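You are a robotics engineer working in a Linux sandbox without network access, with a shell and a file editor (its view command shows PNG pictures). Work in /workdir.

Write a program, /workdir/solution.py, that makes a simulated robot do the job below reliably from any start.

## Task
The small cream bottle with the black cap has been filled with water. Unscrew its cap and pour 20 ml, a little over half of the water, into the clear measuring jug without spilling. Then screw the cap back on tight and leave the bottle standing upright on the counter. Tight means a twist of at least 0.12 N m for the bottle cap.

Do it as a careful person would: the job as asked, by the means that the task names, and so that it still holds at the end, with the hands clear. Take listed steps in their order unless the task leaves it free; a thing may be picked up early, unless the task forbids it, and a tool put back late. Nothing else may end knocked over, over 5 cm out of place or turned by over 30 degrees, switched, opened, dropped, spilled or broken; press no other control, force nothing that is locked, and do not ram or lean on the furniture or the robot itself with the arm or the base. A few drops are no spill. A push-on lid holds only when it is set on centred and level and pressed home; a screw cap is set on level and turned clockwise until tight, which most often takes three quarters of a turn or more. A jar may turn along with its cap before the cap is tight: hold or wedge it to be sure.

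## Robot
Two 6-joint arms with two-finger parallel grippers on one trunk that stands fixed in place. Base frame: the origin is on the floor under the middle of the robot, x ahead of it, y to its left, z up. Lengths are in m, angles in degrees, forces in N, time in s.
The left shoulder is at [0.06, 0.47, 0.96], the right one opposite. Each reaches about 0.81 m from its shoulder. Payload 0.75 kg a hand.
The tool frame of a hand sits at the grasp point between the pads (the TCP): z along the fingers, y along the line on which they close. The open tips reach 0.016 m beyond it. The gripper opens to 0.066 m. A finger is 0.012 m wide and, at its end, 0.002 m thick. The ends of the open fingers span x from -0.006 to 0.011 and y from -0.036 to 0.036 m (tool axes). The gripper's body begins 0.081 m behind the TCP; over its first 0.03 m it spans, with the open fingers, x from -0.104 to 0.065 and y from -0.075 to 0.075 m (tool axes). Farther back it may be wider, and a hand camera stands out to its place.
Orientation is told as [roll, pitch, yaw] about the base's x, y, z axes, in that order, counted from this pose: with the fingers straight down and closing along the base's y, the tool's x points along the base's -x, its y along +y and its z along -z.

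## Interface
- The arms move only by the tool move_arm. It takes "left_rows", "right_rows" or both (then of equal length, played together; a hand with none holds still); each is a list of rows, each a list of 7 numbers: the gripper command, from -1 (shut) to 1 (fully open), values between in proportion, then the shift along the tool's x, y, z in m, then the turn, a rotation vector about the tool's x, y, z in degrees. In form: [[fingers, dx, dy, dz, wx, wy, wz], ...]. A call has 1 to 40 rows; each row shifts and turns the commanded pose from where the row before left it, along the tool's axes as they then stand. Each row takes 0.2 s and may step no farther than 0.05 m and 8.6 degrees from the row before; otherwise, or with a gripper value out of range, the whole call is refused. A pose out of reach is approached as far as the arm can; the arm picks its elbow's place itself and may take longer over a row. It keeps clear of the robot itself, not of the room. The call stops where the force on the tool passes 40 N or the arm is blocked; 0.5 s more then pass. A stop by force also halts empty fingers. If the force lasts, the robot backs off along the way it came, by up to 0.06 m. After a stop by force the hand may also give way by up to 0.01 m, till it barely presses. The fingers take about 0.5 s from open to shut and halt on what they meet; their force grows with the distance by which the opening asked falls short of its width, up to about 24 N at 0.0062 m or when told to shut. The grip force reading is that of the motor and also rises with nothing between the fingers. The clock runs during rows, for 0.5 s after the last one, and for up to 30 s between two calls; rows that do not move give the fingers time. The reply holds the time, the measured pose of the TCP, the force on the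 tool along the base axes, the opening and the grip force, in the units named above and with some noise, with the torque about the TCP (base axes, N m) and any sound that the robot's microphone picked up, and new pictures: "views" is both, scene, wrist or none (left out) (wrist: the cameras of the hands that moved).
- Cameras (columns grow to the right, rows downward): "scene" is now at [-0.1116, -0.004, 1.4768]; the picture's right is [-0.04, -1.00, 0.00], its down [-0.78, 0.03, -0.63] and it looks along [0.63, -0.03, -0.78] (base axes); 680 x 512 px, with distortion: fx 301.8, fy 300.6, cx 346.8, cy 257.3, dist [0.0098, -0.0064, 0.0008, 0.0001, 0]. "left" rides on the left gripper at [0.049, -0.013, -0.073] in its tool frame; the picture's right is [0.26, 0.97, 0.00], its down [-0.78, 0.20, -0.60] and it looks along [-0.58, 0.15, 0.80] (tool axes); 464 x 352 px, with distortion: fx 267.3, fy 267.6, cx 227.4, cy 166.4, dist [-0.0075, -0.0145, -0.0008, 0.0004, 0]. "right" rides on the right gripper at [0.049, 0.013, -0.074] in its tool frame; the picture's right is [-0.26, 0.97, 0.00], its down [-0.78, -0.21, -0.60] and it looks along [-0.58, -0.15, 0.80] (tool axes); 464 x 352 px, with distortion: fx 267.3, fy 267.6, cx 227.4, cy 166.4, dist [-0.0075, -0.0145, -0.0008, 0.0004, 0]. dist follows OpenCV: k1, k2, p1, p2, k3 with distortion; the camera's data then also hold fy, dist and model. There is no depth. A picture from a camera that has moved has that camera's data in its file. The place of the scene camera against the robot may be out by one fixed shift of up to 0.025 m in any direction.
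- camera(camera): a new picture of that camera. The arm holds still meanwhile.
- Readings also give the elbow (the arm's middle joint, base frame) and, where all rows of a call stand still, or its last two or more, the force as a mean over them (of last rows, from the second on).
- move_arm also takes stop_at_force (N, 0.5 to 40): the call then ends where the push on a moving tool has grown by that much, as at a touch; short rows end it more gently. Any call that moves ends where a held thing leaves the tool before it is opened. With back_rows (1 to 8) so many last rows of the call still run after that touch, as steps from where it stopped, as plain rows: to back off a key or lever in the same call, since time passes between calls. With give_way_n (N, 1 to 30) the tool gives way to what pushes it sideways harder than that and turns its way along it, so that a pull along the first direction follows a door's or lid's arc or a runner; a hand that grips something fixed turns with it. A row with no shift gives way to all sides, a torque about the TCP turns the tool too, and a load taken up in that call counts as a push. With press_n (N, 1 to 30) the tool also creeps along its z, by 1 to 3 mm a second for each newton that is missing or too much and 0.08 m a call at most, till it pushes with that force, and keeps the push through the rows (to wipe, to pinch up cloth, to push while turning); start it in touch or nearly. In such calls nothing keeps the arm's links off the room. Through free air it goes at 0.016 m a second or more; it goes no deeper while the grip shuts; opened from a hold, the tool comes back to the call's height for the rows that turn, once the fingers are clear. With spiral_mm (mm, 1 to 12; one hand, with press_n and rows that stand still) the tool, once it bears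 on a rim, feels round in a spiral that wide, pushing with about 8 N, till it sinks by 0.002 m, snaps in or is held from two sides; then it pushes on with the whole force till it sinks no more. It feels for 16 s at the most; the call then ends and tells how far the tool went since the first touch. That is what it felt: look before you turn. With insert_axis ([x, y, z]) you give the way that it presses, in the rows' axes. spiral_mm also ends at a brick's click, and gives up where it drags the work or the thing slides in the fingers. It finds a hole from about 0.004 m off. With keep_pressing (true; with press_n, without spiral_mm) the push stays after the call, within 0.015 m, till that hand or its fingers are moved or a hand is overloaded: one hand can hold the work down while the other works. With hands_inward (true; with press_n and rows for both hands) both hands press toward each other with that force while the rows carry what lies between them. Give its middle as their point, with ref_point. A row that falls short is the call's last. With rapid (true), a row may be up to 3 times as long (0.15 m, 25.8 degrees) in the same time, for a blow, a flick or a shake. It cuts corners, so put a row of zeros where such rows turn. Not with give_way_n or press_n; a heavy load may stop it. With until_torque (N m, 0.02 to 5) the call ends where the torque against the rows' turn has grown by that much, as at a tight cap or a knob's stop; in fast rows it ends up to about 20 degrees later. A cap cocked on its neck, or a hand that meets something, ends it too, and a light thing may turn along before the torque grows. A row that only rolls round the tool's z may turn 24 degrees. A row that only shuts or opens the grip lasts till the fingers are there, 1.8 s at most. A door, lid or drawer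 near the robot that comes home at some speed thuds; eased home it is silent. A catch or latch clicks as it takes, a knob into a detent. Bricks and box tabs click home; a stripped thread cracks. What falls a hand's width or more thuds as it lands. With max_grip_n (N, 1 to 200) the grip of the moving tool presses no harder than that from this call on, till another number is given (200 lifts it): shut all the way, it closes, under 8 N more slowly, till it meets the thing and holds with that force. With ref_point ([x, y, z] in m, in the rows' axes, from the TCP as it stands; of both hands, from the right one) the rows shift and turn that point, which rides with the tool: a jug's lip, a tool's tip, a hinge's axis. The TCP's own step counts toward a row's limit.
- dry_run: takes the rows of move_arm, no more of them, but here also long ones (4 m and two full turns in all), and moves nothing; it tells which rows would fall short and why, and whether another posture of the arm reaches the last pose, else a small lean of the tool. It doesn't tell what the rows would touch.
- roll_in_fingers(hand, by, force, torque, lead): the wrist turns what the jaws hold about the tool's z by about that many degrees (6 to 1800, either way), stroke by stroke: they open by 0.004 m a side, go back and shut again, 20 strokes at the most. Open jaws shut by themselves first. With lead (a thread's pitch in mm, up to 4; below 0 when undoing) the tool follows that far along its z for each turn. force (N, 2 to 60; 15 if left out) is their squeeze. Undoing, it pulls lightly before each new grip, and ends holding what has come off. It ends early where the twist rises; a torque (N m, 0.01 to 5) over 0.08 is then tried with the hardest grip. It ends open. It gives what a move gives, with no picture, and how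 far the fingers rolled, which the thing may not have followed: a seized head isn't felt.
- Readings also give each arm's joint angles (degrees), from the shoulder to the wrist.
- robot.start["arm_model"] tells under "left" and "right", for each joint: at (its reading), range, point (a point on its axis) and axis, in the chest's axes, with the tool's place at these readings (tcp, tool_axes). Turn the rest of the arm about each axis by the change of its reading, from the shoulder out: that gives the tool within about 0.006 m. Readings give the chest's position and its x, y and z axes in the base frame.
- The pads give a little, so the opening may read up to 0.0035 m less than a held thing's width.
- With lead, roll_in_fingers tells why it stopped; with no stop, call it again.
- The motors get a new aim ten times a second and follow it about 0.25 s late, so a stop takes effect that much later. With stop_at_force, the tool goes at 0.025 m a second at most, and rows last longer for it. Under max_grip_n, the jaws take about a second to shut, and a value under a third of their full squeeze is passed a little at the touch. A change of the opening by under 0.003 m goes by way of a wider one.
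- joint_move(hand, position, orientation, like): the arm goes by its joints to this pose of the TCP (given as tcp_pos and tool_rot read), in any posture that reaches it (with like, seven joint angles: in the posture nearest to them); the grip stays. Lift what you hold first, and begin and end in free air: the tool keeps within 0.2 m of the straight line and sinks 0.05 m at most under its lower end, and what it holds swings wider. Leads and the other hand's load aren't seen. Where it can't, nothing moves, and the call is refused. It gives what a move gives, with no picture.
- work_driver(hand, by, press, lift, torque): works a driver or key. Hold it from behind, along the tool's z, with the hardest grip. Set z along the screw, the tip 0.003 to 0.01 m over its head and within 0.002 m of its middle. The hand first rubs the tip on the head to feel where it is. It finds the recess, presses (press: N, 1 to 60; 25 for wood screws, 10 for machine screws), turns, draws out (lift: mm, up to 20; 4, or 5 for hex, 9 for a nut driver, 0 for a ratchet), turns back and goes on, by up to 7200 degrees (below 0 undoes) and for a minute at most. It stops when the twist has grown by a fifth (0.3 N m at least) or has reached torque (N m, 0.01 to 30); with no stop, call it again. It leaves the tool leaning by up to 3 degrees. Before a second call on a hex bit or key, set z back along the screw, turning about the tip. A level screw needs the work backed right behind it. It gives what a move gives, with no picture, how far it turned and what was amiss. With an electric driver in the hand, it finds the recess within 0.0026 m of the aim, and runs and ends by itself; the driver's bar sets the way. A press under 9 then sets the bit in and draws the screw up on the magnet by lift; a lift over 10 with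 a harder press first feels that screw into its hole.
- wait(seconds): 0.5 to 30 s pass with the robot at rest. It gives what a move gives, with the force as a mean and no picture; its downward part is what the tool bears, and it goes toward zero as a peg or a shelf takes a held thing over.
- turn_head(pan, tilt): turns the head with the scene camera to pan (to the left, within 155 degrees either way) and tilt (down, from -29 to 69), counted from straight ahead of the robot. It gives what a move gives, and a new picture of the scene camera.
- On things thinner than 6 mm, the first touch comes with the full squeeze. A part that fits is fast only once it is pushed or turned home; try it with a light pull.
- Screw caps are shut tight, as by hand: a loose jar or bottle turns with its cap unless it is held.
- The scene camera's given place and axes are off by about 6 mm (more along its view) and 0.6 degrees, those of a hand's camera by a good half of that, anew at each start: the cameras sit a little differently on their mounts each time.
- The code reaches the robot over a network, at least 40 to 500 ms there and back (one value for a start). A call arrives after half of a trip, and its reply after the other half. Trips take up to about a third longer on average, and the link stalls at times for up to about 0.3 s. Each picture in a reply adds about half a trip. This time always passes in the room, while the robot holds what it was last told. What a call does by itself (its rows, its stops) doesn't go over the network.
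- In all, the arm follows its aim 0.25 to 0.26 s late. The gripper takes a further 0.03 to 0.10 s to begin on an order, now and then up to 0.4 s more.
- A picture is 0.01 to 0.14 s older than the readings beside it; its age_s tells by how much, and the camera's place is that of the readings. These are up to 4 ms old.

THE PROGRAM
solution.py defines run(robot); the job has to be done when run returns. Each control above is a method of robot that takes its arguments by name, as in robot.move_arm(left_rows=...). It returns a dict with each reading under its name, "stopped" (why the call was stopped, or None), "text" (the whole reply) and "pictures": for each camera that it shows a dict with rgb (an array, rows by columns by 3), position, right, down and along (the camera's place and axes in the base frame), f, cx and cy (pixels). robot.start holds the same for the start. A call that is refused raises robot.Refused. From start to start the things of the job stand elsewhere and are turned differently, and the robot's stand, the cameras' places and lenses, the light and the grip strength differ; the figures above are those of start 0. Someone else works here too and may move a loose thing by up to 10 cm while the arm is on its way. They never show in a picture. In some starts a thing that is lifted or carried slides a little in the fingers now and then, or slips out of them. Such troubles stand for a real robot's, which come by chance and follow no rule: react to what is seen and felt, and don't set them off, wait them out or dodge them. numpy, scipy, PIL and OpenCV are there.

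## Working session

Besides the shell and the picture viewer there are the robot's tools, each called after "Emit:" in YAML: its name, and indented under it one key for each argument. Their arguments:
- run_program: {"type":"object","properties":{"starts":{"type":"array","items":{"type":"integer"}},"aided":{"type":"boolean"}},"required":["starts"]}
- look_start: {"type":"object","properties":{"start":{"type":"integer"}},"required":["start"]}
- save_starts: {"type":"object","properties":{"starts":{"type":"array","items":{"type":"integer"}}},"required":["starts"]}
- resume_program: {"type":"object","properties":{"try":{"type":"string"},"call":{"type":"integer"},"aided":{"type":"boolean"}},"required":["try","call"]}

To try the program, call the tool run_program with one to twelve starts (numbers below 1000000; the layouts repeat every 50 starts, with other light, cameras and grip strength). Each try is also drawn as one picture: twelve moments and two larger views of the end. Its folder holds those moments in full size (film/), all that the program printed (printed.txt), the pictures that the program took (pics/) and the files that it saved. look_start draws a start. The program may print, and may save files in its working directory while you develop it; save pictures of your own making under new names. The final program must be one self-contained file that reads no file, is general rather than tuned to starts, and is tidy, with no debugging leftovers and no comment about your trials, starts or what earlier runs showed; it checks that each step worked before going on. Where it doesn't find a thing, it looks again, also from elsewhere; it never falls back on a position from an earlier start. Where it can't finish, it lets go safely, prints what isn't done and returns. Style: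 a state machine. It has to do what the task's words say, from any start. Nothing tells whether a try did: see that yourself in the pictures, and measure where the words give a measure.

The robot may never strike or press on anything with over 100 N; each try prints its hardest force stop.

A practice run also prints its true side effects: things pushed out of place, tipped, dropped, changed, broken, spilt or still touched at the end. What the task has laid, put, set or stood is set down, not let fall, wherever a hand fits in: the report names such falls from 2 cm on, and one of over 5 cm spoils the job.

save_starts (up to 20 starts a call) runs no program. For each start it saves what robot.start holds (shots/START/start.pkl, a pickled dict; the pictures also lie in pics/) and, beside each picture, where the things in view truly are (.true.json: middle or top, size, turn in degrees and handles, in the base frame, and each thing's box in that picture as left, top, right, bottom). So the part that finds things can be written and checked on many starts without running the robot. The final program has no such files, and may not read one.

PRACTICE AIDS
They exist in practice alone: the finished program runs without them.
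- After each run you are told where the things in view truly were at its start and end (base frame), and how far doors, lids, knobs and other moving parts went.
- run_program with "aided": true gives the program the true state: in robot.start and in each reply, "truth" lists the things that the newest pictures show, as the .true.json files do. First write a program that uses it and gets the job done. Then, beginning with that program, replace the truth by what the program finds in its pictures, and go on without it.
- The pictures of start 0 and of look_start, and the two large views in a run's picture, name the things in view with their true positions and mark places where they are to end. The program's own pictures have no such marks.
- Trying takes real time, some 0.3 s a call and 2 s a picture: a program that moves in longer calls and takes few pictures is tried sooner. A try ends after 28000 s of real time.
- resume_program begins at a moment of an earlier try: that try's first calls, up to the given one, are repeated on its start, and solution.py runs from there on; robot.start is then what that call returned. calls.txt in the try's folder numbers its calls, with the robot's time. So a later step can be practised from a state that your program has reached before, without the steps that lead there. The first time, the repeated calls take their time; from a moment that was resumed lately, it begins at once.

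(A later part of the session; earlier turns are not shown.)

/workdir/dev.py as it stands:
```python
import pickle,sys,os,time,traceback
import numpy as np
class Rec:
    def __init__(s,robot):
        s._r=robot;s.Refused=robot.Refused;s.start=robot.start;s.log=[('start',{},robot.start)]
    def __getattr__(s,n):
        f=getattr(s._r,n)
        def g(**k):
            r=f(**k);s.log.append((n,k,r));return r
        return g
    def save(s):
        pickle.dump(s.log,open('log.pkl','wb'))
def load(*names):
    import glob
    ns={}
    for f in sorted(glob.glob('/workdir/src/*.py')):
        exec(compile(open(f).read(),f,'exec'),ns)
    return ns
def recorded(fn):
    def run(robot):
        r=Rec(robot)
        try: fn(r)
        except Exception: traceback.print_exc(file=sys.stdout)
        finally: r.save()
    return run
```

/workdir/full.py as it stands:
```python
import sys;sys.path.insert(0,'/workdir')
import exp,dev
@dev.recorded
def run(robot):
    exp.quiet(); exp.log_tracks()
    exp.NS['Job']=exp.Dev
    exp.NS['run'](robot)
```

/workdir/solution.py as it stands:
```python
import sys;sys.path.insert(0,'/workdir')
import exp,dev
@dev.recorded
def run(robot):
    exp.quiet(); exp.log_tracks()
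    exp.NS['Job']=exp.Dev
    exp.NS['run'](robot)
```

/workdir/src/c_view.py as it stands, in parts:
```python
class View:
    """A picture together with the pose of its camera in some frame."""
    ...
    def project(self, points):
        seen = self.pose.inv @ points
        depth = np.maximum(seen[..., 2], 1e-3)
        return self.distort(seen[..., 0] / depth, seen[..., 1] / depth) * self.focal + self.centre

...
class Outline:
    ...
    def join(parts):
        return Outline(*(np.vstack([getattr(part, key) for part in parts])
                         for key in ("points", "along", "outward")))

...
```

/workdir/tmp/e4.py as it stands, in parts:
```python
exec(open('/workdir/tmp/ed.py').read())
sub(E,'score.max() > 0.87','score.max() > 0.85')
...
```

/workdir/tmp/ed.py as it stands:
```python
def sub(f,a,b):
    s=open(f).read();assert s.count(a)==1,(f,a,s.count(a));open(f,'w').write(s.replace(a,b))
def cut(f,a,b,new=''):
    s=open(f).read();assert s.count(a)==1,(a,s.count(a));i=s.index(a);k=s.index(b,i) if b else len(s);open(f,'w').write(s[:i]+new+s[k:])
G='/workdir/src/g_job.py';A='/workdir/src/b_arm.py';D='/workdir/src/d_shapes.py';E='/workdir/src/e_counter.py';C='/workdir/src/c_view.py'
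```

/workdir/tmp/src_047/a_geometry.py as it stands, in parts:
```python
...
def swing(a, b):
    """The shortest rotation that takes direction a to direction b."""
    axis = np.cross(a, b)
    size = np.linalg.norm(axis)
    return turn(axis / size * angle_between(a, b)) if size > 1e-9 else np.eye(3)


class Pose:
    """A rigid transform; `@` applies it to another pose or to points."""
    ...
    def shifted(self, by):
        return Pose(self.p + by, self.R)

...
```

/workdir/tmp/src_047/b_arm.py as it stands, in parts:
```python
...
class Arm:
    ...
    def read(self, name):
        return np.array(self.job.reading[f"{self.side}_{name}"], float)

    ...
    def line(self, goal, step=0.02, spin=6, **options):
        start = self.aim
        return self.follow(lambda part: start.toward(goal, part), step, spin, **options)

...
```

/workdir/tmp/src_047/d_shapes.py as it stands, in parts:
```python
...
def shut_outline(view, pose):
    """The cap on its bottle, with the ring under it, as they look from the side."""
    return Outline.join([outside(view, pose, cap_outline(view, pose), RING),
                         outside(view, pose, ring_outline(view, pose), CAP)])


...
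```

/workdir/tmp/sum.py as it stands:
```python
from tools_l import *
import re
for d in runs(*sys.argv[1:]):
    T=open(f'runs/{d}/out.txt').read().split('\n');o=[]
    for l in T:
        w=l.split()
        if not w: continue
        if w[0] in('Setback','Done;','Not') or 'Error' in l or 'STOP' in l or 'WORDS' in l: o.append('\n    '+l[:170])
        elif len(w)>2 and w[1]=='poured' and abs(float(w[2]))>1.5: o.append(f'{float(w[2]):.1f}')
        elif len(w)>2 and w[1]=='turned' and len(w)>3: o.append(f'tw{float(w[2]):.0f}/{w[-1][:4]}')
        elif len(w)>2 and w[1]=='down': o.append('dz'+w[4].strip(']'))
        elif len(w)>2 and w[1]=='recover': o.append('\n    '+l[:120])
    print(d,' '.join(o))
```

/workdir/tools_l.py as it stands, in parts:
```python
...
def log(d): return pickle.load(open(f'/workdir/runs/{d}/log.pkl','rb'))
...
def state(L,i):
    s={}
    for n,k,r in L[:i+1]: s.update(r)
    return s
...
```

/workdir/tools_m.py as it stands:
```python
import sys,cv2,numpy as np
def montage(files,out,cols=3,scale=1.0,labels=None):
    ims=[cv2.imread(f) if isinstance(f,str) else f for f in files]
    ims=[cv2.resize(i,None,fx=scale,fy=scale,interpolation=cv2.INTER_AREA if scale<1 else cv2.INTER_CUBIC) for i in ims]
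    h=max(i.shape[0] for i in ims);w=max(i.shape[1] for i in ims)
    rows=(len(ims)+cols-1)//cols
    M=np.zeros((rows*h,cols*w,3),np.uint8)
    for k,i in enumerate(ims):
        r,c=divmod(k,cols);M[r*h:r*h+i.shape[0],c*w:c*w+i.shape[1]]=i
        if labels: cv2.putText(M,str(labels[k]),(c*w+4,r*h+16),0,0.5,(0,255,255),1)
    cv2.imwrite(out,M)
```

```bash
cd /workdir && sed -n '/== tighten/,$p' runs/049_start124/out.txt; grep -n "def lower" -A24 src/g_job.py; cat tmp/tr.py
```

```text
266 == tighten t 465.2 ([0.287 0.200 1.070] 10 150)
272 cap [1.135 -1.484 -2.364][-0.082 -0.060 -0.995] 0.7556
276 cap [-0.210 0.858 2.918][-0.025 0.001 -1.000] 0.7778
284 gap 0.0222
319 turned -30.2 0.04115 [0.000 0.000 -0.022 0.066 0.091 -0.009 0.026 0.013 -0.006 -0.032 -0.005 0.068 0.190 0.191 0.144 0.135 0.224 0.187 0.201 0.273 0.192 0.243 0.171 0.262 0.249 0.216 0.242 0.252 0.244 0.192 0.194 0.263 0.177 0.293 0.259 0.250 0.368]
321 == take_back t 549.9 ([0.287 0.200 1.077] 11 150)
328 cap [-0.8 -1.8 18.0][-0.053 -0.071 -0.996] 0.7444
332 cap [0.514 0.925 2.669][-0.022 0.008 -1.000] 0.7889
335 cap [-0.8 0.8 -4.9][0.008 -0.002 -1.000] 0.7889
336 gap 0.0222
341 cap [-1.0 0.1 -4.7][0.001 -0.007 -1.000] 1
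341 == put_down t 581.0 ([0.286 0.199 1.077] 12 150)
342 jug [0.409 -0.156 0.800] -0.01121
343 spot [0.450 0.100 0.895]
353 down [1.5 0.3 21.0] [-5.8 -0.1 -0.4]
353 touch t 606.1 ([0.455 0.109 0.870] 6 157)
356 cap [3.1 4.9 21.0][0.030 0.071 -0.997] 0.9667
358 cap [0.4 1.1 81.7][-0.006 0.077 -0.997] 0.9778
358 == withdraw t 611.8 ([0.456 0.113 0.845] 0 157)
361 == done t 620.0 ([0.456 0.113 0.845] 0 157)
Done; about 20 ml were poured.
248:    def lower(self, height):
249-        """Lower what the left hand holds, of this height, on a bare spot till the counter bears it."""
250-        hand, grasp = self.left, self.cap_grasp(Pose(self.choose_spot() + height * Z), self.lean)
251-        self.note("spot", grasp.p)
252-        hand.sweep(self.high_over(grasp), 0.025)
253-        hand.sweep(grasp.shifted(0.07 * Z), 0.02)
254-        hand.go(grasp.shifted(0.045 * Z), 0.003, 0.01)
255-        hand.line(hand.aim.shifted(-0.02 * Z), 0.005)
256-        heights, pushes = [np.inf, hand.pose.p[2]], []
257-        for _ in range(16):
258-            hand.line(hand.aim.shifted(-0.004 * Z), 0.002)
259-            heights.append(hand.pose.p[2])
260-            pushes.append(hand.read("ft_force")[2])
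261-            if heights[-3] - heights[-1] < 0.0025 or pushes[-1] > np.median(pushes) + 12:
262-                self.note("down", (hand.pose.p - grasp.p) * 1000, np.diff(heights[1:]) * 1000)
263-                return
264-        raise Setback("the counter was not felt")
265-
266-    def tip(self, tilt):
267-        """Tip the bottle and right it at once: a short gush doses more evenly than a stream left to run dry."""
268-        right = self.right
269-        right.roll_to(-BRIM_TILT, 6)
270-        down = np.linspace(0, tilt - BRIM_TILT, int((tilt - BRIM_TILT) / 2) + 2)[1:]
271-        angles = [*down, down[-1], *np.arange(down[-1] - 3, 0, -4), 0]
272-        right.play([right.aim @ Pose(R=turn(-angle * Z)) for angle in angles])
from tools_l import *
d,a,b=sys.argv[1],int(sys.argv[2]),int(sys.argv[3]);L=log(d)
for i in range(a,b+1):
    st=state(L,i);f=lambda x:' '.join(f'{1000*y:6.1f}' for y in x)
    print(i,L[i][0][:6],'L',f(st['left_tcp_pos']),'aim',f(st['aims']['left'][0]-np.array(st['left_tcp_pos'])),'F',st['left_ft_force'],'R',f(st['right_tcp_pos']),f"{1000*(st['aims']['right'][0][2]-st['right_tcp_pos'][2]):.1f}",st['left_finger_gap'],st['right_finger_gap'])
```

```bash
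cd /workdir && ./py tmp/tr.py 049_start124 344 356; cat > tmp/down.py <<'E'
from tools_l import *
import glob
for f in sorted(glob.glob('runs/04[89]*/out.txt'))+sorted(glob.glob('runs/038*/out.txt')):
    d=f.split('/')[1]
    T=open(f).read().split('\n')
    dn=[l for l in T if ' down ' in l]
    if not dn: continue
    i=int(dn[-1].split()[0]);n=len(dn[-1].split('[')[2].split())
    L=log(d);rows=[]
    for k in range(i-n-1,i+1):
        st=state(L,k);tr=[t for t in st.get('truth',[]) if 'shower' in t['name']]
        rows.append((st['left_tcp_pos'][2]*1000,(st['aims']['left'][0][2]-st['left_tcp_pos'][2])*1000,st['left_ft_force'][2],tr[0]['centre'][2]*1000-845 if tr else -1))
    R=np.array(rows)
    print(d,'reach %.2f'%np.linalg.norm(np.array(st['left_tcp_pos'][:2])-[0.06,0.47]))
    print('   dz  ',' '.join(f'{x:5.1f}' for x in np.diff(R[:,0])));print('   lead',' '.join(f'{x:5.1f}' for x in R[1:,1]));print('   Fz  ',' '.join(f'{x:5.1f}' for x in R[1:,2]))
E
./py tmp/down.py
```

```text
344 move_a L  405.3  141.8 1076.3 aim    0.9    0.6    6.7 F [-17.7, 15.7, -6.3] R  479.5 -469.0 1129.4 12.9 0.0222 0.0658
345 move_a L  448.6  101.7  975.0 aim    1.3   -1.1    4.6 F [-14.0, 12.3, 0.6] R  479.2 -469.0 1129.4 12.9 0.0222 0.0658
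346 move_a L  450.6  101.0  947.6 aim    0.3   -0.1    4.7 F [5.9, -6.4, 5.8] R  479.1 -469.1 1129.5 12.8 0.0222 0.0658
347 move_a L  451.5   99.3  944.6 aim   -0.4   -1.1    2.0 F [3.8, -2.8, 5.7] R  479.0 -469.1 1129.5 12.8 0.0222 0.0658
348 move_a L  450.0  100.8  940.1 aim    2.0   -2.1    5.8 F [-19.1, 19.3, 0.1] R  478.7 -469.0 1129.5 12.8 0.0222 0.0658
349 move_a L  450.5  100.6  941.2 aim    1.1   -0.8   10.2 F [6.8, -5.8, 3.9] R  478.6 -469.0 1129.6 12.7 0.0222 0.0658
350 move_a L  450.3  101.3  921.8 aim    1.3   -1.5    9.6 F [9.1, -9.7, 4.7] R  478.5 -469.0 1129.7 12.6 0.0222 0.0658
351 move_a L  449.5  101.7  916.0 aim    2.1   -1.9   11.4 F [5.7, -5.9, 2.3] R  478.4 -469.1 1129.8 12.5 0.0222 0.0658
352 move_a L  450.0  101.4  915.9 aim    1.6   -1.6    7.5 F [-4.1, 3.1, 0.9] R  478.3 -469.1 1130.0 12.3 0.0222 0.0658
353 move_a L  451.5  100.3  915.5 aim    0.1   -0.5    3.9 F [-0.4, 1.3, 3.7] R  478.4 -469.1 1130.4 11.9 0.0222 0.0658
354 move_a L  452.5  100.3  915.0 aim    0.1   -0.5    8.1 F [7.1, -7.9, 4.1] R  478.4 -469.1 1130.5 11.8 0.0222 0.0658
355 move_a L  451.6  101.0  914.8 aim    1.0   -1.2    8.3 F [0.5, -0.6, 2.5] R  478.3 -469.1 1130.6 11.7 0.0503 0.0658
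356 camera L  451.6  101.0  914.8 aim    1.0   -1.2    8.3 F [0.5, -0.6, 2.5] R  478.3 -469.1 1130.6 11.7 0.0503 0.0658
048_start113 reach 0.29
   dz   -15.2  -4.3  -3.6  -3.7  -3.9  -3.4  -4.7  -3.7  -4.3  -3.1  -0.2  -0.3
   lead  -1.7  -1.4  -1.8  -2.1  -2.2  -2.8  -2.1  -2.4  -2.1  -3.0  -6.8 -10.5
   Fz     4.8   4.9   6.4   6.5   5.5   6.0   6.8   6.7   6.1  10.9  17.4  23.8
048_start114 reach 0.33
   dz   -13.4  -5.0  -3.2  -4.2  -4.9  -4.0  -3.1  -4.6  -3.9  -3.6  -0.9  -0.3
   lead  -1.7  -0.7  -1.5  -1.3  -0.4  -0.4  -1.3  -0.7  -0.8  -1.2  -4.3  -8.0
   Fz     7.8   5.7   7.1   7.2   7.8   6.5   7.4   5.6   7.3   7.3  17.3  21.5
048_start115 reach 0.38
   dz   -14.7  -3.5  -3.4  -4.9  -2.9  -4.3  -4.4  -4.0  -4.6  -3.7  -0.6   0.0
   lead  -0.7  -1.2  -1.8  -0.9  -2.0  -1.7  -1.3  -1.3  -0.7  -1.0  -4.4  -8.4
   Fz     5.8   5.2   5.7   6.1   5.0   6.7   5.9   5.8   4.9   6.5  13.0  19.2
048_start116 reach 0.34
   dz   -13.0  -5.1  -4.2  -4.4  -3.3  -4.1  -3.6  -5.0  -2.7  -4.6  -0.7  -0.6
   lead  -2.2  -1.1  -0.9  -0.5  -1.2  -1.1  -1.5  -0.5  -1.8  -1.2  -4.5  -7.9
   Fz     7.5   5.7   6.0   4.2   6.5   6.9   6.4   4.6   6.3   5.7  12.4  19.8
048_start117 reach 0.29
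   dz   -15.0  -3.3  -4.2  -4.1  -4.3  -4.0  -4.6  -2.9  -4.2  -4.0  -1.7  -0.7
   lead  -1.7  -2.4  -2.2  -2.1  -1.8  -1.8  -1.2  -2.3  -2.1  -2.1  -4.4  -7.7
   Fz     6.0   6.7   7.3   5.5   6.5   6.6   6.1   6.8   7.3   6.3  13.2  19.8
048_start118 reach 0.41
   dz   -11.9  -3.0  -4.2  -5.0  -2.7  -5.0  -3.9  -3.3  -3.7  -4.9  -2.6   0.1
   lead   0.3  -0.7  -0.5   0.5  -0.8   0.2   0.1  -0.6  -0.9  -0.0  -1.4  -5.5
   Fz     6.8   7.4   7.0   6.7   5.8   7.5   5.9   6.5   6.2   5.5  12.9  15.4
048_start119 reach 0.40
   dz   -13.2  -4.2  -4.4  -4.1  -3.8  -3.5  -4.8  -4.4  -3.7  -3.9  -3.5  -0.6  -0.4
   lead  -0.1   0.1   0.5   0.6   0.4  -0.1   0.7   1.1   0.8   0.7   0.2  -3.2  -6.8
   Fz     5.9   5.8   6.4   5.8   5.2   5.7   5.4   5.2   5.7   6.3   6.4  14.0  17.3
048_start120 reach 0.54
   dz   -14.6  -4.3  -1.7  -2.5  -5.1  -1.6  -5.4  -1.6  -4.9  -5.1  -3.4  -0.3  -0.1
   lead   6.7   7.0   4.7   3.2   4.3   1.9   3.3   0.9   1.8   2.9   2.3  -1.4  -5.3
   Fz     5.4   5.0   5.2   5.8   5.8   5.4   5.4   6.3   5.4   2.7  10.3  12.2  15.5
048_start121 reach 0.43
   dz   -12.2  -4.5  -4.4  -3.9  -3.2  -4.2  -4.0  -3.4  -4.4  -3.2  -4.6  -0.6   0.0
   lead  -0.2   0.3   0.7   0.6  -0.2  -0.0  -0.0  -0.6  -0.2  -1.0  -0.4  -3.8  -7.8
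   Fz     5.7   5.1   5.0   4.7   6.3   5.9   5.8   6.8   5.1   5.5   5.6  15.8  17.6
048_start28 reach 0.54
   dz   -16.1  -2.7  -4.5  -1.9  -2.7  -2.4  -4.2  -4.0  -3.4  -4.4  -2.7  -0.4   0.0
   lead   7.8   6.5   7.0   4.9   3.6   2.0   2.2   2.2   1.6   2.0   0.7  -2.9  -6.9
   Fz     4.7   5.0   4.0   5.2   4.3   6.0   5.6   5.6   4.8   4.9   9.3  12.1  13.3
048_start57 reach 0.42
   dz   -12.5  -3.9  -4.2  -4.5  -3.3  -4.1  -3.9  -4.1  -3.5  -4.3  -2.2  -0.4  -0.3
   lead  -0.4  -0.5  -0.3   0.2  -0.5  -0.4  -0.5  -0.4  -0.9  -0.6  -2.4  -6.0  -9.7
   Fz     7.1   5.7   5.3   4.3   6.5   6.1   6.1   5.9   6.3   5.5  10.6  15.8  16.2
048_start78 reach 0.54
   dz   -14.7  -3.1  -3.5  -0.5  -4.9  -2.4  -4.3  -2.6  -5.0  -5.1  -3.2  -0.2  -0.1
   lead   8.2   7.3   6.8   3.3   4.2   2.6   2.9   1.5   2.5   3.6   2.8  -1.0  -4.9
   Fz     5.0   4.4   0.1   4.7   5.3   4.7   5.2   5.7   4.1   3.2   9.8  10.3  13.5
049_start122 reach 0.35
   dz   -13.6  -3.9  -4.0  -4.1  -3.7  -4.1  -4.4  -4.2  -4.0  -3.8  -0.7  -0.4
   lead  -1.3  -1.4  -1.4  -1.3  -1.6  -1.5  -1.1  -0.9  -0.9  -1.1  -4.4  -8.0
   Fz     6.1   5.5   6.2   5.2   6.8   5.8   5.7   5.9   5.3   5.5  10.0  17.2
049_start123 reach 0.45
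   dz   -10.1  -4.2  -4.1  -3.8  -4.1  -3.9  -4.6  -4.2  -3.1  -3.6  -5.3  -1.2   0.0
   lead   0.2   0.4   0.5   0.3   0.4   0.3   0.9   1.1   0.2  -0.2   1.1  -1.7  -5.7
   Fz     6.3   4.5   4.7   6.4   4.5   6.1   4.9   4.9   5.6   6.0   4.6  10.3  13.8
049_start124 reach 0.54
   dz   -19.4  -5.8  -0.1  -0.4
   lead   9.6  11.4   7.5   3.9
   Fz     4.7   2.3   0.9   3.7
049_start125 reach 0.50
   dz   -10.5  -4.7  -3.1  -4.0  -3.9  -4.1  -3.7  -4.0  -3.8  -3.7  -3.3  -0.3  -0.2
   lead   1.7   2.4   1.5   1.5   1.4   1.5   1.2   1.2   1.0   0.7  -0.0  -3.7  -7.5
   Fz     7.2   5.7   6.2   5.7   5.4   5.2   6.3   5.3   6.8   6.5  10.9  13.3  17.8
049_start126 reach 0.32
   dz   -15.2  -4.0  -4.6  -3.6  -4.2  -3.8  -4.1  -4.1  -4.0  -4.2  -1.1   0.0
   lead  -0.7  -0.7  -0.1  -0.5  -0.3  -0.5  -0.4  -0.3  -0.3  -0.1  -3.0  -7.0
   Fz     5.8   6.4   6.3   6.5   7.1   6.3   7.1   7.5   6.7   6.6  15.3  20.5
049_start127 reach 0.53
   dz   -15.4  -3.3  -3.6  -4.5  -2.6  -3.9  -4.3  -5.2  -3.5  -3.9  -4.2  -0.8  -0.1
   lead   2.6   1.9   1.5   2.0   0.6   0.5   0.8   2.0   1.5   1.4   1.6  -1.6  -5.5
   Fz     5.4   5.0   3.5   3.7   6.0   5.7   5.6   3.2   6.0   4.6   4.0  11.2  11.2
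049_start128 reach 0.54
   dz   -14.8  -3.6  -3.2  -2.9  -3.5  -3.5  -2.5  -2.2  -4.4  -4.0  -4.1  -3.1   0.0  -0.1
   lead   8.8   8.4   7.6   6.5   6.0   5.5   4.0   2.2   2.6   2.6   2.7   1.8  -2.2  -6.1
   Fz     4.1   4.5   4.4   3.1   4.9   4.1   3.1   4.7   6.2   4.5   5.0   7.9   8.0  13.0
049_start129 reach 0.47
   dz   -10.9  -4.3  -5.0  -2.8  -4.1  -4.2  -4.5  -3.6  -4.2  -4.1  -0.9  -0.3
   lead   0.6   0.9   1.9   0.7   0.8   1.0   1.5   1.1   1.3   1.4  -1.7  -5.4
   Fz     6.6   5.3   5.4   5.7   6.0   5.6   5.8   4.4   5.0   4.7  10.2  15.5
049_start150 reach 0.32
   dz   -13.3  -4.1  -4.8  -3.5  -4.1  -4.3  -3.7  -3.8  -3.5  -5.2  -0.8  -0.2
   lead  -1.3  -1.2  -0.4  -0.9  -0.8  -0.5  -0.8  -1.0  -1.5  -0.3  -3.5  -7.3
   Fz     6.7   6.8   4.8   5.5   6.0   7.6   6.4   6.8   6.9   6.3  13.9  20.5
049_start151 reach 0.53
   dz   -13.4  -2.6  -3.2  -2.6  -1.5  -5.5  -2.7  -4.6  -2.6  -3.9  -4.2  -3.7  -0.3  -0.4
   lead   8.6   7.2   6.4   5.0   2.5   4.0   2.7   3.3   1.9   1.8   2.0   1.7  -2.0  -5.6
   Fz     3.7   5.3   3.9   5.0   5.2   5.1   5.0   5.5   6.8   6.1   5.6   7.6  11.6  17.0
049_start152 reach 0.29
   dz   -14.6  -3.2  -4.6  -2.9  -4.7  -3.8  -4.3  -4.5  -3.6  -2.1  -0.6
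   lead  -0.9  -1.7  -1.1  -2.2  -1.5  -1.7  -1.4  -0.9  -1.3  -3.2  -6.6
   Fz     6.7   5.9   6.0   7.0   6.0   6.4   5.8   7.3   6.1  11.4  19.0
049_start57 reach 0.42
   dz   -13.0  -3.1  -4.6  -4.1  -3.6  -4.4  -3.9  -4.1  -3.6  -3.9  -3.2  -0.2  -0.1
   lead   0.7  -0.2   0.4   0.5   0.1   0.5   0.4   0.5   0.1   0.0  -0.8  -4.6  -8.5
   Fz     5.8   6.8   6.0   6.9   6.7   6.2   6.3   5.6   5.8   6.5   8.0  14.9  18.8
038_start50 reach 0.32
   dz   -13.3  -4.0  -4.6  -3.6  -4.3  -4.1  -3.9  -5.0  -3.2  -3.3  -0.3  -0.1
   lead  -1.2  -1.2  -0.6  -1.0  -0.7  -0.6  -0.7   0.3  -0.5  -1.2  -4.9  -8.8
   Fz     6.4   6.4   6.6   6.7   6.1   6.0   7.0   5.6   6.3  12.4  14.3  23.9
038_start51 reach 0.53
   dz   -10.1  -3.5  -4.4  -4.7  -2.7  -5.3  -2.4  -4.6  -4.6  -4.0  -2.7   0.1  -0.4
   lead   3.3   2.8   3.2   3.9   2.6   3.9   2.3   2.9   3.5   3.5   2.2  -1.9  -5.5
   Fz     4.9   6.4   6.9   6.5   6.3   4.4   5.4   6.2   4.7   4.7  10.4  12.1  15.5
038_start52 reach 0.29
   dz   -14.2  -3.9  -4.5  -3.8  -4.0  -3.9  -4.6  -4.8  -3.5  -1.5  -0.4
   lead  -2.5  -2.6  -2.1  -2.3  -2.3  -2.4  -1.8  -1.0  -1.5  -4.0  -7.6
   Fz     6.4   5.9   5.8   5.6   7.2   5.6   7.2   5.0   6.1  12.6  20.2
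038_start54 reach 0.48
   dz   -11.3  -4.6  -5.0  -3.0  -4.1  -4.3  -3.8  -3.1  -4.0  -4.6  -4.7  -1.0  -0.3
   lead   0.7   1.3   2.3   1.3   1.4   1.7   1.5   0.6   0.6   1.2   1.9  -1.1  -4.8
   Fz     6.1   6.0   5.2   5.1   5.8   6.2   6.2   6.1   5.6   5.1   5.0  10.1  14.0
038_start72 reach 0.37
   dz   -14.3  -4.1  -4.7  -3.9  -4.4  -3.6  -3.6  -4.4  -3.6  -4.0  -0.9  -0.5
   lead  -0.6  -0.5   0.2   0.1   0.5   0.1  -0.3   0.1  -0.3  -0.3  -3.4  -6.9
   Fz     5.0   7.0   5.5   4.9   5.3   5.2   5.8   5.2   4.8   4.5  11.4  16.2
038_start73 reach 0.45
   dz   -12.5  -3.7  -3.6  -4.6  -4.9  -4.0  -2.8  -5.2  -2.5  -3.6  -5.3  -2.0  -0.3
   lead   0.9   0.6   0.2   0.8   1.7   1.7   0.5   1.7   0.2  -0.2   1.1  -0.9  -4.6
   Fz     6.8   6.0   5.4   5.0   5.8   4.4   4.8   5.4   5.9   5.9   5.0   8.0  15.1
038_start74 reach 0.54
   dz   -13.7  -4.2  -1.7  -4.8  -0.8  -2.6  -4.0  -0.8  -3.4  -2.0  -3.2  -3.9  -5.4  -1.4  -0.1
   lead  14.2  14.4  12.1  12.9   9.7   8.3   8.3   5.1   4.5   2.5   1.7   1.6   3.0   0.4  -3.5
   Fz     3.3   2.9   3.9   1.7   4.1   6.5   3.5   1.3   4.6   4.5   5.3   5.9   4.9  10.7  11.2
038_start75 reach 0.53
   dz   -12.0  -5.6  -1.8  -4.2  -1.6  -6.0  -2.7  -4.0  -3.7  -3.9  -4.6  -1.0  -0.1
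   lead   4.7   6.3   4.1   4.3   1.9   3.9   2.6   2.6   2.3   2.2   2.8  -0.2  -4.1
   Fz     5.5   5.8   4.4   3.2   6.0   6.5   6.0   6.6   6.3   5.5   6.5  13.0  14.0
038_start76 reach 0.32
   dz   -15.3  -4.3  -4.0  -3.8  -3.6  -3.4  -3.7  -4.7  -5.0  -3.7  -0.4   0.0
   lead  -0.4  -0.1  -0.1  -0.3  -0.7  -1.3  -1.6  -0.9   0.1  -0.2  -3.8  -7.8
   Fz     6.2   6.2   6.4   5.3   5.8   5.9   5.9   5.5   6.5   5.7  15.6  22.3
038_start77 reach 0.48
   dz   -12.3  -3.6  -3.6  -3.6  -4.7  -5.0  -3.6  -3.8  -3.2  -5.0  -3.6  -0.1  -0.4
   lead   1.0   0.6   0.2  -0.2   0.5   1.5   1.1   0.9   0.1   1.1   0.7  -3.2  -6.8
   Fz     5.0   5.9   6.0   6.6   6.0   3.6   5.2   4.3   5.2   5.3  10.2  11.1  15.2
038_start78 reach 0.54
   dz   -13.1  -3.4  -2.1  -4.5  -3.1  -1.7  -3.7  -3.0  -2.8  -4.5  -4.2  -4.6  -0.1   0.0
   lead   9.1   8.5   6.6   7.1   6.2   3.9   3.6   2.6   1.4   1.9   2.1   2.7  -1.2  -5.2
   Fz     4.5   3.6   3.9   5.4   4.9   4.3   4.7   5.6   4.9   5.9   6.1   6.6  12.8  13.1
038_start79 reach 0.47
   dz   -10.0  -3.9  -4.3  -4.0  -3.2  -3.6  -5.0  -3.5  -3.4  -5.3   0.0  -0.4
   lead   1.1   1.0   1.3   1.3   0.5   0.1   1.1   0.6  -0.0   1.3  -2.7  -6.3
   Fz     6.6   5.6   6.1   5.3   6.3   6.4   5.6   5.1   5.3   6.2  13.0  16.9
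```

```bash
cd /workdir && grep "==\|touch" runs/049_start124/out.txt | head -12; grep -h touch runs/04[89]*/out.txt | awk '{print $8}' | tr '\n' ' '; cat > tmp/e5.py <<'E'
exec(open('/workdir/tmp/ed.py').read())
sub(G,'''        for _ in range(16):
            hand.line(hand.aim.shifted(-0.004 * Z), 0.002)''','''        for _ in range(20):
            hand.line(hand.aim.shifted(-0.004 * Z), 0.002)''')
sub(G,'''            if heights[-3] - heights[-1] < 0.0025 or pushes[-1] > np.median(pushes) + 12:
''','''            # Friction alone can halt the arm, but not once its command lies well below it and it feels a push.
            push, halted = pushes[-1] - np.median(pushes), heights[-3] - heights[-1] < 0.0025
            if push > 12 or (halted and push > 4 and hand.aim.p[2] < heights[-1] - 0.003):
''')
E
./py tmp/e5.py; cp full.py solution.py
```

```text
6 == survey t 8.7 ([0.469 0.065 0.845] 0 16)
10 == pick_up t 20.1 ([0.469 0.065 0.845] 0 16)
33 == carry t 54.5 ([0.468 0.068 0.874] 2 17)
38 == hand_over t 63.8 ([0.291 0.198 1.076] 6 -39)
58 == regrip t 100.4 ([0.289 0.199 1.077] 6 -38)
82 == hand_over t 132.8 ([0.288 0.199 1.077] 6 -38)
110 == unscrew t 175.1 ([0.288 0.197 1.075] 11 151)
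136 == go_to_jug t 220.6 ([0.287 0.197 1.075] 9 150)
142 == measure t 236.3 ([0.450 -0.218 1.075] 4 112)
143 == pour t 236.3 ([0.450 -0.218 1.075] 4 112)
149 == measure t 255.2 ([0.437 -0.179 1.058] 5 116)
150 == pour t 255.2 ([0.437 -0.179 1.058] 5 116)
4 5 4 1 2 4 2 2 4 5 2 5 1 4 6 4 2 3 5 2 0 1 4 2 
```

Emit:
run_program:
  starts: [124,153,154,155,156,157,158,159,160,161,162,163]
  aided: true

```text
start 124: the program ran to its end; ended at 605 s after 342 calls; force stops 0; side effects: none; picture: runs/050_start124/film.png
truly, at the start (base frame, m): shower gel bottle middle [0.469, 0.065, 0.845], turned 16.0 degrees; measuring jug middle [0.403, -0.134, 0.872], turned 115.0 degrees; bottle cap middle [0.469, 0.065, 0.886], turned 16.0 degrees
truly, at the end (base frame, m): shower gel bottle middle [0.452, 0.113, 0.845], turned 153.0 degrees; measuring jug middle [0.403, -0.134, 0.872], turned 115.0 degrees
truly, parts that move: basin stopper slides from 0 (shut) to 13 (open) mm: 13 at the start, 13 to 13 on the way, 13 at the end

start 153: the program ran to its end; ended at 604 s after 282 calls; force stops 0; side effects: none; picture: runs/050_start153/film.png
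truly, at the start (base frame, m): shower gel bottle middle [0.477, 0.129, 0.845], turned -114.0 degrees; measuring jug middle [0.36, -0.007, 0.872], turned 134.0 degrees; bottle cap middle [0.477, 0.129, 0.886], turned -114.0 degrees
truly, at the end (base frame, m): shower gel bottle middle [0.488, 0.162, 0.845], turned 164.0 degrees; measuring jug middle [0.36, -0.007, 0.872], turned 134.0 degrees; cleaning cloth middle [0.686, -0.245, 0.818]
truly, parts that move: basin stopper slides from 0 (shut) to 13 (open) mm: 13 at the start, 13 to 13 on the way, 13 at the end

start 154: the program ran to its end; ended at 529 s after 312 calls; force stops 0; side effects: none; picture: runs/050_start154/film.png
truly, at the start (base frame, m): shower gel bottle middle [0.418, 0.109, 0.845], turned 123.0 degrees; measuring jug middle [0.406, -0.043, 0.872], turned 109.0 degrees; bottle cap middle [0.418, 0.109, 0.886], turned 123.0 degrees
truly, at the end (base frame, m): shower gel bottle middle [0.427, 0.162, 0.845], turned 170.0 degrees; measuring jug middle [0.406, -0.043, 0.872], turned 109.0 degrees; bottle cap middle [0.427, 0.162, 0.886], turned 71.0 degrees; cleaning cloth middle [0.686, -0.245, 0.818]

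start 155: the program ran to its end; ended at 601 s after 321 calls; force stops 0; side effects: none; picture: runs/050_start155/film.png
truly, at the start (base frame, m): shower gel bottle middle [0.496, 0.012, 0.845], turned -160.0 degrees; measuring jug middle [0.509, -0.359, 0.872], turned 88.0 degrees; bottle cap middle [0.496, 0.012, 0.886], turned -160.0 degrees
truly, at the end (base frame, m): shower gel bottle middle [0.451, 0.098, 0.845], turned 159.0 degrees; measuring jug middle [0.509, -0.359, 0.872], turned 88.0 degrees; cleaning cloth middle [0.736, -0.396, 0.818]; round tray middle [0.742, -0.395, 0.815], turned -90.0 degrees

start 156: the program ran to its end; ended at 542 s after 260 calls; force stops 0; side effects: none; picture: runs/050_start156/film.png
truly, at the start (base frame, m): shower gel bottle middle [0.328, 0.206, 0.845], turned -133.0 degrees; measuring jug middle [0.414, 0.003, 0.872], turned 154.0 degrees; bottle cap middle [0.328, 0.206, 0.886], turned -133.0 degrees
truly, at the end (base frame, m): shower gel bottle middle [0.329, 0.199, 0.845], turned 155.0 degrees; measuring jug middle [0.414, 0.003, 0.872], turned 154.0 degrees; bottle cap middle [0.329, 0.199, 0.886], turned 70.0 degrees; cleaning cloth middle [0.686, -0.245, 0.818]; round tray middle [0.692, -0.245, 0.815], turned -90.0 degrees

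start 157: the program ran to its end; ended at 504 s after 296 calls; force stops 0; side effects: none; picture: runs/050_start157/film.png
truly, at the start (base frame, m): shower gel bottle middle [0.363, 0.174, 0.845], turned 95.0 degrees; measuring jug middle [0.285, -0.038, 0.872], turned 127.0 degrees; bottle cap middle [0.363, 0.174, 0.886], turned 95.0 degrees
truly, at the end (base frame, m): shower gel bottle middle [0.354, 0.174, 0.845], turned 154.0 degrees; measuring jug middle [0.285, -0.038, 0.872], turned 127.0 degrees; bottle cap middle [0.354, 0.174, 0.886], turned 48.0 degrees

start 158: the program ran to its end; ended at 442 s after 254 calls; force stops 0; side effects: none; picture: runs/050_start158/film.png
truly, at the start (base frame, m): shower gel bottle middle [0.358, 0.046, 0.845], turned -62.0 degrees; measuring jug middle [0.378, -0.153, 0.872], turned 144.0 degrees; bottle cap middle [0.358, 0.046, 0.886], turned -62.0 degrees
truly, at the end (base frame, m): shower gel bottle middle [0.364, 0.048, 0.845], turned 144.0 degrees; measuring jug middle [0.378, -0.153, 0.872], turned 144.0 degrees; cleaning cloth middle [0.686, -0.245, 0.818]
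truly, parts that move: towel ring turns from 0 (shut) to 100 (open) degrees: 0 at the start, 0 to 0 on the way, 0 at the end

start 159: the program ran to its end; ended at 417 s after 254 calls; force stops 0; side effects: none; picture: runs/050_start159/film.png
truly, at the start (base frame, m): shower gel bottle middle [0.324, 0.138, 0.845], turned 108.0 degrees; measuring jug middle [0.44, 0.012, 0.872], turned 104.0 degrees; bottle cap middle [0.324, 0.138, 0.886], turned 108.0 degrees
truly, at the end (base frame, m): shower gel bottle middle [0.332, 0.142, 0.845], turned 154.0 degrees; measuring jug middle [0.44, 0.012, 0.872], turned 104.0 degrees; bottle cap middle [0.332, 0.142, 0.886], turned 48.0 degrees

start 160: the program ran to its end; ended at 588 s after 332 calls; force stops 0; side effects: none; picture: runs/050_start160/film.png
truly, at the start (base frame, m): shower gel bottle middle [0.531, 0.101, 0.845], turned 20.0 degrees; measuring jug middle [0.421, -0.288, 0.872], turned -143.0 degrees; bottle cap middle [0.531, 0.101, 0.886], turned 20.0 degrees
truly, at the end (base frame, m): shower gel bottle middle [0.484, 0.138, 0.845], turned 153.0 degrees; measuring jug middle [0.421, -0.288, 0.872], turned -143.0 degrees; cleaning cloth middle [0.736, -0.295, 0.818]
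truly, parts that move: basin stopper slides from 0 (shut) to 13 (open) mm: 13 at the start, 13 to 13 on the way, 13 at the end; towel ring turns from 0 (shut) to 100 (open) degrees: 0 at the start, 0 to 0 on the way, 0 at the end

start 161: the program ran to its end; ended at 535 s after 299 calls; force stops 0; side effects: none; picture: runs/050_start161/film.png
truly, at the start (base frame, m): shower gel bottle middle [0.279, 0.017, 0.845], turned 106.0 degrees; measuring jug middle [0.383, -0.062, 0.872], turned -82.0 degrees; bottle cap middle [0.279, 0.017, 0.886], turned 106.0 degrees
truly, at the end (base frame, m): shower gel bottle middle [0.286, 0.118, 0.845], turned 153.0 degrees; measuring jug middle [0.383, -0.062, 0.872], turned -82.0 degrees; cleaning cloth middle [0.686, -0.295, 0.818]; round tray middle [0.692, -0.295, 0.815], turned -90.0 degrees; bottle cap middle [0.286, 0.118, 0.886], turned 49.0 degrees
truly, parts that move: towel ring turns from 0 (shut) to 100 (open) degrees: 0 at the start, 0 to 0 on the way, 0 at the end

start 162: the program ran to its end; ended at 673 s after 320 calls; force stops 0; side effects: none; picture: runs/050_start162/film.png
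truly, at the start (base frame, m): shower gel bottle middle [0.433, 0.075, 0.845], turned -89.0 degrees; measuring jug middle [0.287, -0.108, 0.872], turned -37.0 degrees; bottle cap middle [0.433, 0.075, 0.886], turned -89.0 degrees
truly, at the end (base frame, m): shower gel bottle middle [0.391, 0.059, 0.845], turned 151.0 degrees; measuring jug middle [0.287, -0.108, 0.872], turned -37.0 degrees; cleaning cloth middle [0.636, -0.295, 0.818]; round tray middle [0.642, -0.295, 0.815], turned -90.0 degrees; squeegee middle [0.553, 0.618, 0.812], turned 90.0 degrees
truly, parts that move: basin stopper slides from 0 (shut) to 13 (open) mm: 13 at the start, 13 to 13 on the way, 13 at the end

start 163: the program ran to its end; ended at 511 s after 308 calls; force stops 0; side effects: none; picture: runs/050_start163/film.png
truly, at the start (base frame, m): shower gel bottle middle [0.273, 0.272, 0.845], turned 98.0 degrees; measuring jug middle [0.384, -0.207, 0.872], turned 105.0 degrees; bottle cap middle [0.273, 0.272, 0.886], turned 98.0 degrees
truly, at the end (base frame, m): shower gel bottle middle [0.292, 0.279, 0.845], turned 155.0 degrees; measuring jug middle [0.384, -0.207, 0.872], turned 105.0 degrees; bottle cap middle [0.292, 0.279, 0.886], turned 31.0 degrees; cleaning cloth middle [0.636, -0.245, 0.818]; round tray middle [0.642, -0.245, 0.815], turned -90.0 degrees
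```

```bash
cd /workdir && ./py tmp/sum.py 050
```

```text
050_start124 4.9 11.7 17.6 19.2 20.6 tw-41/0.38 dz-3.3 
    Done; about 21 ml were poured.
050_start153 3.7 9.1 17.1 19.5 20.6 tw37/0.34 dz-5.2 
    Done; about 21 ml were poured.
050_start154 4.6 10.8 17.0 19.2 20.2 tw-47/0.27 dz-5.8 
    Done; about 20 ml were poured.
050_start155 
    Setback in hand_over: the right camera does not see the cap. 
    49 recover True False t 83.9 ([0.283 0.188 1.080] 2 -165) 5.3 11.9 16.5 19.5 20.8 tw-50/0.26 dz-6.1 
    Done; about 21 ml were poured.
050_start156 3.7 9.7 16.5 19.1 20.8 tw-40/0.30 dz-7.2 
    Done; about 21 ml were poured.
050_start157 3.4 9.5 16.1 18.7 20.4 tw-44/0.33 dz-6.6 
    Done; about 20 ml were poured.
050_start158 4.4 10.2 17.6 19.3 20.8 tw-46/0.29 dz-5.2 
    Done; about 21 ml were poured.
050_start159 8.1 15.6 18.7 20.2 tw-44/0.35 dz-7.9 
    Done; about 20 ml were poured.
050_start160 4.4 11.4 17.1 19.3 20.6 tw-45/0.27 dz-5.5 
    Done; about 21 ml were poured.
050_start161 2.0 6.8 14.7 17.7 19.6 tw-41/0.29 dz-9.8 
    Done; about 20 ml were poured.
050_start162 6.7 14.9 18.6 19.6 tw-44/0.30 dz-6.1 
    Done; about 20 ml were poured.
050_start163 5.0 11.8 17.4 19.3 20.6 tw-31/0.30 dz-5.7 
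    Done; about 21 ml were poured.
```

```bash
cd /workdir && sed -n '/== come_back/,/== take_back/p' runs/050_start153/out.txt; echo; sed -n '1,/== regrip/p' runs/050_start155/out.txt; grep hand_over runs/050_start155/tracks.txt | head -14; ls runs/050_start155/pics | grep png | head -22 | tr '\n' ' '
```

```text
123 == come_back t 296.8 ([0.411 -0.051 1.047] 5 137)
125 level 28 0.5532 [-50.6 -0.2 -8.6][-0.994 0.006 -0.110] 0.93 0.0267
128 == set_cap_on t 311.3 ([0.294 0.196 1.082] 8 155)
132 own [-1.5 0.2 3.7][0.022 -0.011 -1.000]
132 neck [-0.9 5.2 -43.4][-0.005 0.003 1.000] 0.7473
136 own [-1.4 0.2 3.6][0.021 -0.009 -1.000]
136 neck [0.5 -0.4 -30.6][-0.004 -0.006 1.000] 0.85
146 own [-1.4 0.3 3.6][0.022 -0.006 -1.000]
146 neck [0.2 0.7 -18.5][-0.005 -0.010 1.000] 0.8571
148 own [-1.4 0.3 3.6][0.022 -0.004 -1.000]
148 neck [0.1 0.7 -18.3][-0.005 -0.010 1.000] 0.8163
155 entered 10.1
156 neck [-0.415 0.980 -2.599][-0.017 0.005 1.000] 1
158 neck [-0.304 0.951 -2.820][-0.016 0.003 1.000] 1
158 == screw_on t 355.2 ([0.294 0.195 1.081] 8 155)
159 turned 164.3
160 == tighten t 364.1 ([0.294 0.196 1.082] 4 152)
168 cap [1.938 0.083 -2.157][-0.040 -0.008 -0.999] 0.7667
176 cap [-0.984 0.393 1.529][-0.014 0.001 -1.000] 0.7667
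184 gap 0.0219
225 turned 37.1 0.024 [0.000 0.000 0.063 0.066 0.077 0.095 0.085 0.066 0.066 0.055 0.058 0.046 0.073 -0.024 0.006 0.007 0.126 0.018 -0.012 0.046 0.129 0.124 0.217 0.185 0.219 0.212 0.253 0.223 0.221 0.194 0.244 0.266 0.263 0.246 0.284 0.272 0.194 0.214 0.302 0.215 0.286 0.261 0.344]
227 == take_back t 488.7 ([0.293 0.196 1.085] 4 152)

6 == survey t 7.5 ([0.496 0.012 0.845] 0 -160)
7 jug [0.487 -0.370 0.800] -0.02644
10 bottle [472.6 14.7 892.6][0.000 0.000 1.000] [500.4 16.1 885.8][0.060 0.020 0.998]
10 == pick_up t 18.6 ([0.496 0.012 0.845] 0 -160)
11 jug [0.487 -0.370 0.800] -0.02644
11 style (30 0)
16 cap [-4.7 -1.3 65.8][-0.499 0.054 -0.865] 1
20 cap [-5.2 1.0 32.9][-0.497 0.058 -0.866] 1
31 cap [-0.2 -0.5 -3.9][-0.536 0.064 -0.842] 0.9778
32 gap 0.0222
34 cap [-0.1 1.3 -4.0][-0.530 0.081 -0.844] 0.9821
34 == carry t 54.7 ([0.495 0.016 0.869] 2 -159)
39 cap [-0.2 1.3 -4.0][-0.541 0.083 -0.837] 0.8947
39 == hand_over t 64.6 ([0.284 0.187 1.081] 2 -165)
43 side [-66.9 35.1 144.0][-0.992 0.099 -0.077] 1
Setback in hand_over: the right camera does not see the cap.
47 == recover t 80.6 ([0.283 0.188 1.080] 2 -165)
49 recover True False t 83.9 ([0.283 0.188 1.080] 2 -165)
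53 == carry t 94.8 ([0.283 0.188 1.080] 1 -164)
56 cap [-0.3 1.2 -4.0][-0.547 0.078 -0.834] 0.9123
56 == hand_over t 97.5 ([0.285 0.188 1.080] 2 -164)
60 side [-56.3 68.9 131.4][-0.993 0.092 -0.072] 0.9556
64 side [-57.7 -6.5 77.6][-1.000 0.021 -0.011] 0.6364
68 side [-54.6 -1.8 48.9][-1.000 0.000 -0.008] 0
72 gap 0.0236
75 == regrip t 129.8 ([0.282 0.190 1.079] 3 -163)
hand_over/run/run 40.0 23.4 -13.6 0.5 44
hand_over/run/run 40.0 36.6 27.1 1.0 40
hand_over/run/run 40.0 19.9 27.9 1.0 40
hand_over/run/run 8.0 8.6 -7.1 0.55 12
hand_over/run/run 40.0 41.4 -10.7 0.33 25
hand_over/run/run 40.0 37.8 17.4 0.57 42
hand_over/run/run 40.0 13.9 16.3 0.96 44
hand_over/run/run 8.0 11.9 -2.5 0.64 14
hand_over/run/run 3.0 2.0 -0.2 0.0 6
hand_over/run/run 40.0 20.3 -12.0 0.4 48
hand_over/run/run 40.0 48.6 27.2 0.46 70
hand_over/run/run 40.0 12.8 -7.4 0.92 51
hand_over/run/run 8.0 3.8 5.3 1.0 26
hand_over/run/run 3.0 4.8 -0.0 0.93 28
000_left.png 000_right.png 000_scene.png 002_left.png 004_right.png 007_right.png 008_scene.png 009_scene.png 012_left.png 013_scene.png 019_left.png 024_left.png 038_left.png 042_left.png 048_left.png 053_right.png 058_right.png 060_scene.png 069_left.png 074_right.png 079_right.png 084_right.png 
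```

```bash
cd /workdir && cat > tmp/ho_show.py <<'E'
import pickle,sys
from exp import *
from PIL import Image,ImageDraw
run=sys.argv[1];Lg=pickle.load(open(f'runs/{run}/log.pkl','rb'))
txt=open(f'runs/{run}/out.txt').read().split('\n')
import re
sides={int(l.split()[0]):[float(x) for x in re.findall(r'-?\d+\.?\d*',l.split('side')[1])] for l in txt if ' side ' in l}
tiles=[]
for k in map(int,sys.argv[2:]):
    r=Lg[k][2];v=View(r['pictures']['right'],Pose(*r['mounts']['right']))
    im=Image.fromarray(np.clip(v.rgb*1.6,0,255).astype(np.uint8)).resize((928,704),Image.LANCZOS);d=ImageDraw.Draw(im)
    if k in sides:
        s=sides[k];P=Pose(np.array(s[:3])/1000,swing(Z,np.array(s[3:6])))
        for x,y in v.project(P@shut_outline(v,P).points)*2+.5: d.point((x,y),fill='red')
    d.text((5,5),str(k),fill='yellow');tiles.append(im)
M=Image.new('RGB',(928*2,704*((len(tiles)+1)//2)))
for i,t in enumerate(tiles): M.paste(t,(928*(i%2),704*(i//2)))
M.save('tmp/ho_show.png')
E
./py tmp/ho_show.py 050_start155 43 47 64 68
```

```text
(no output)
```

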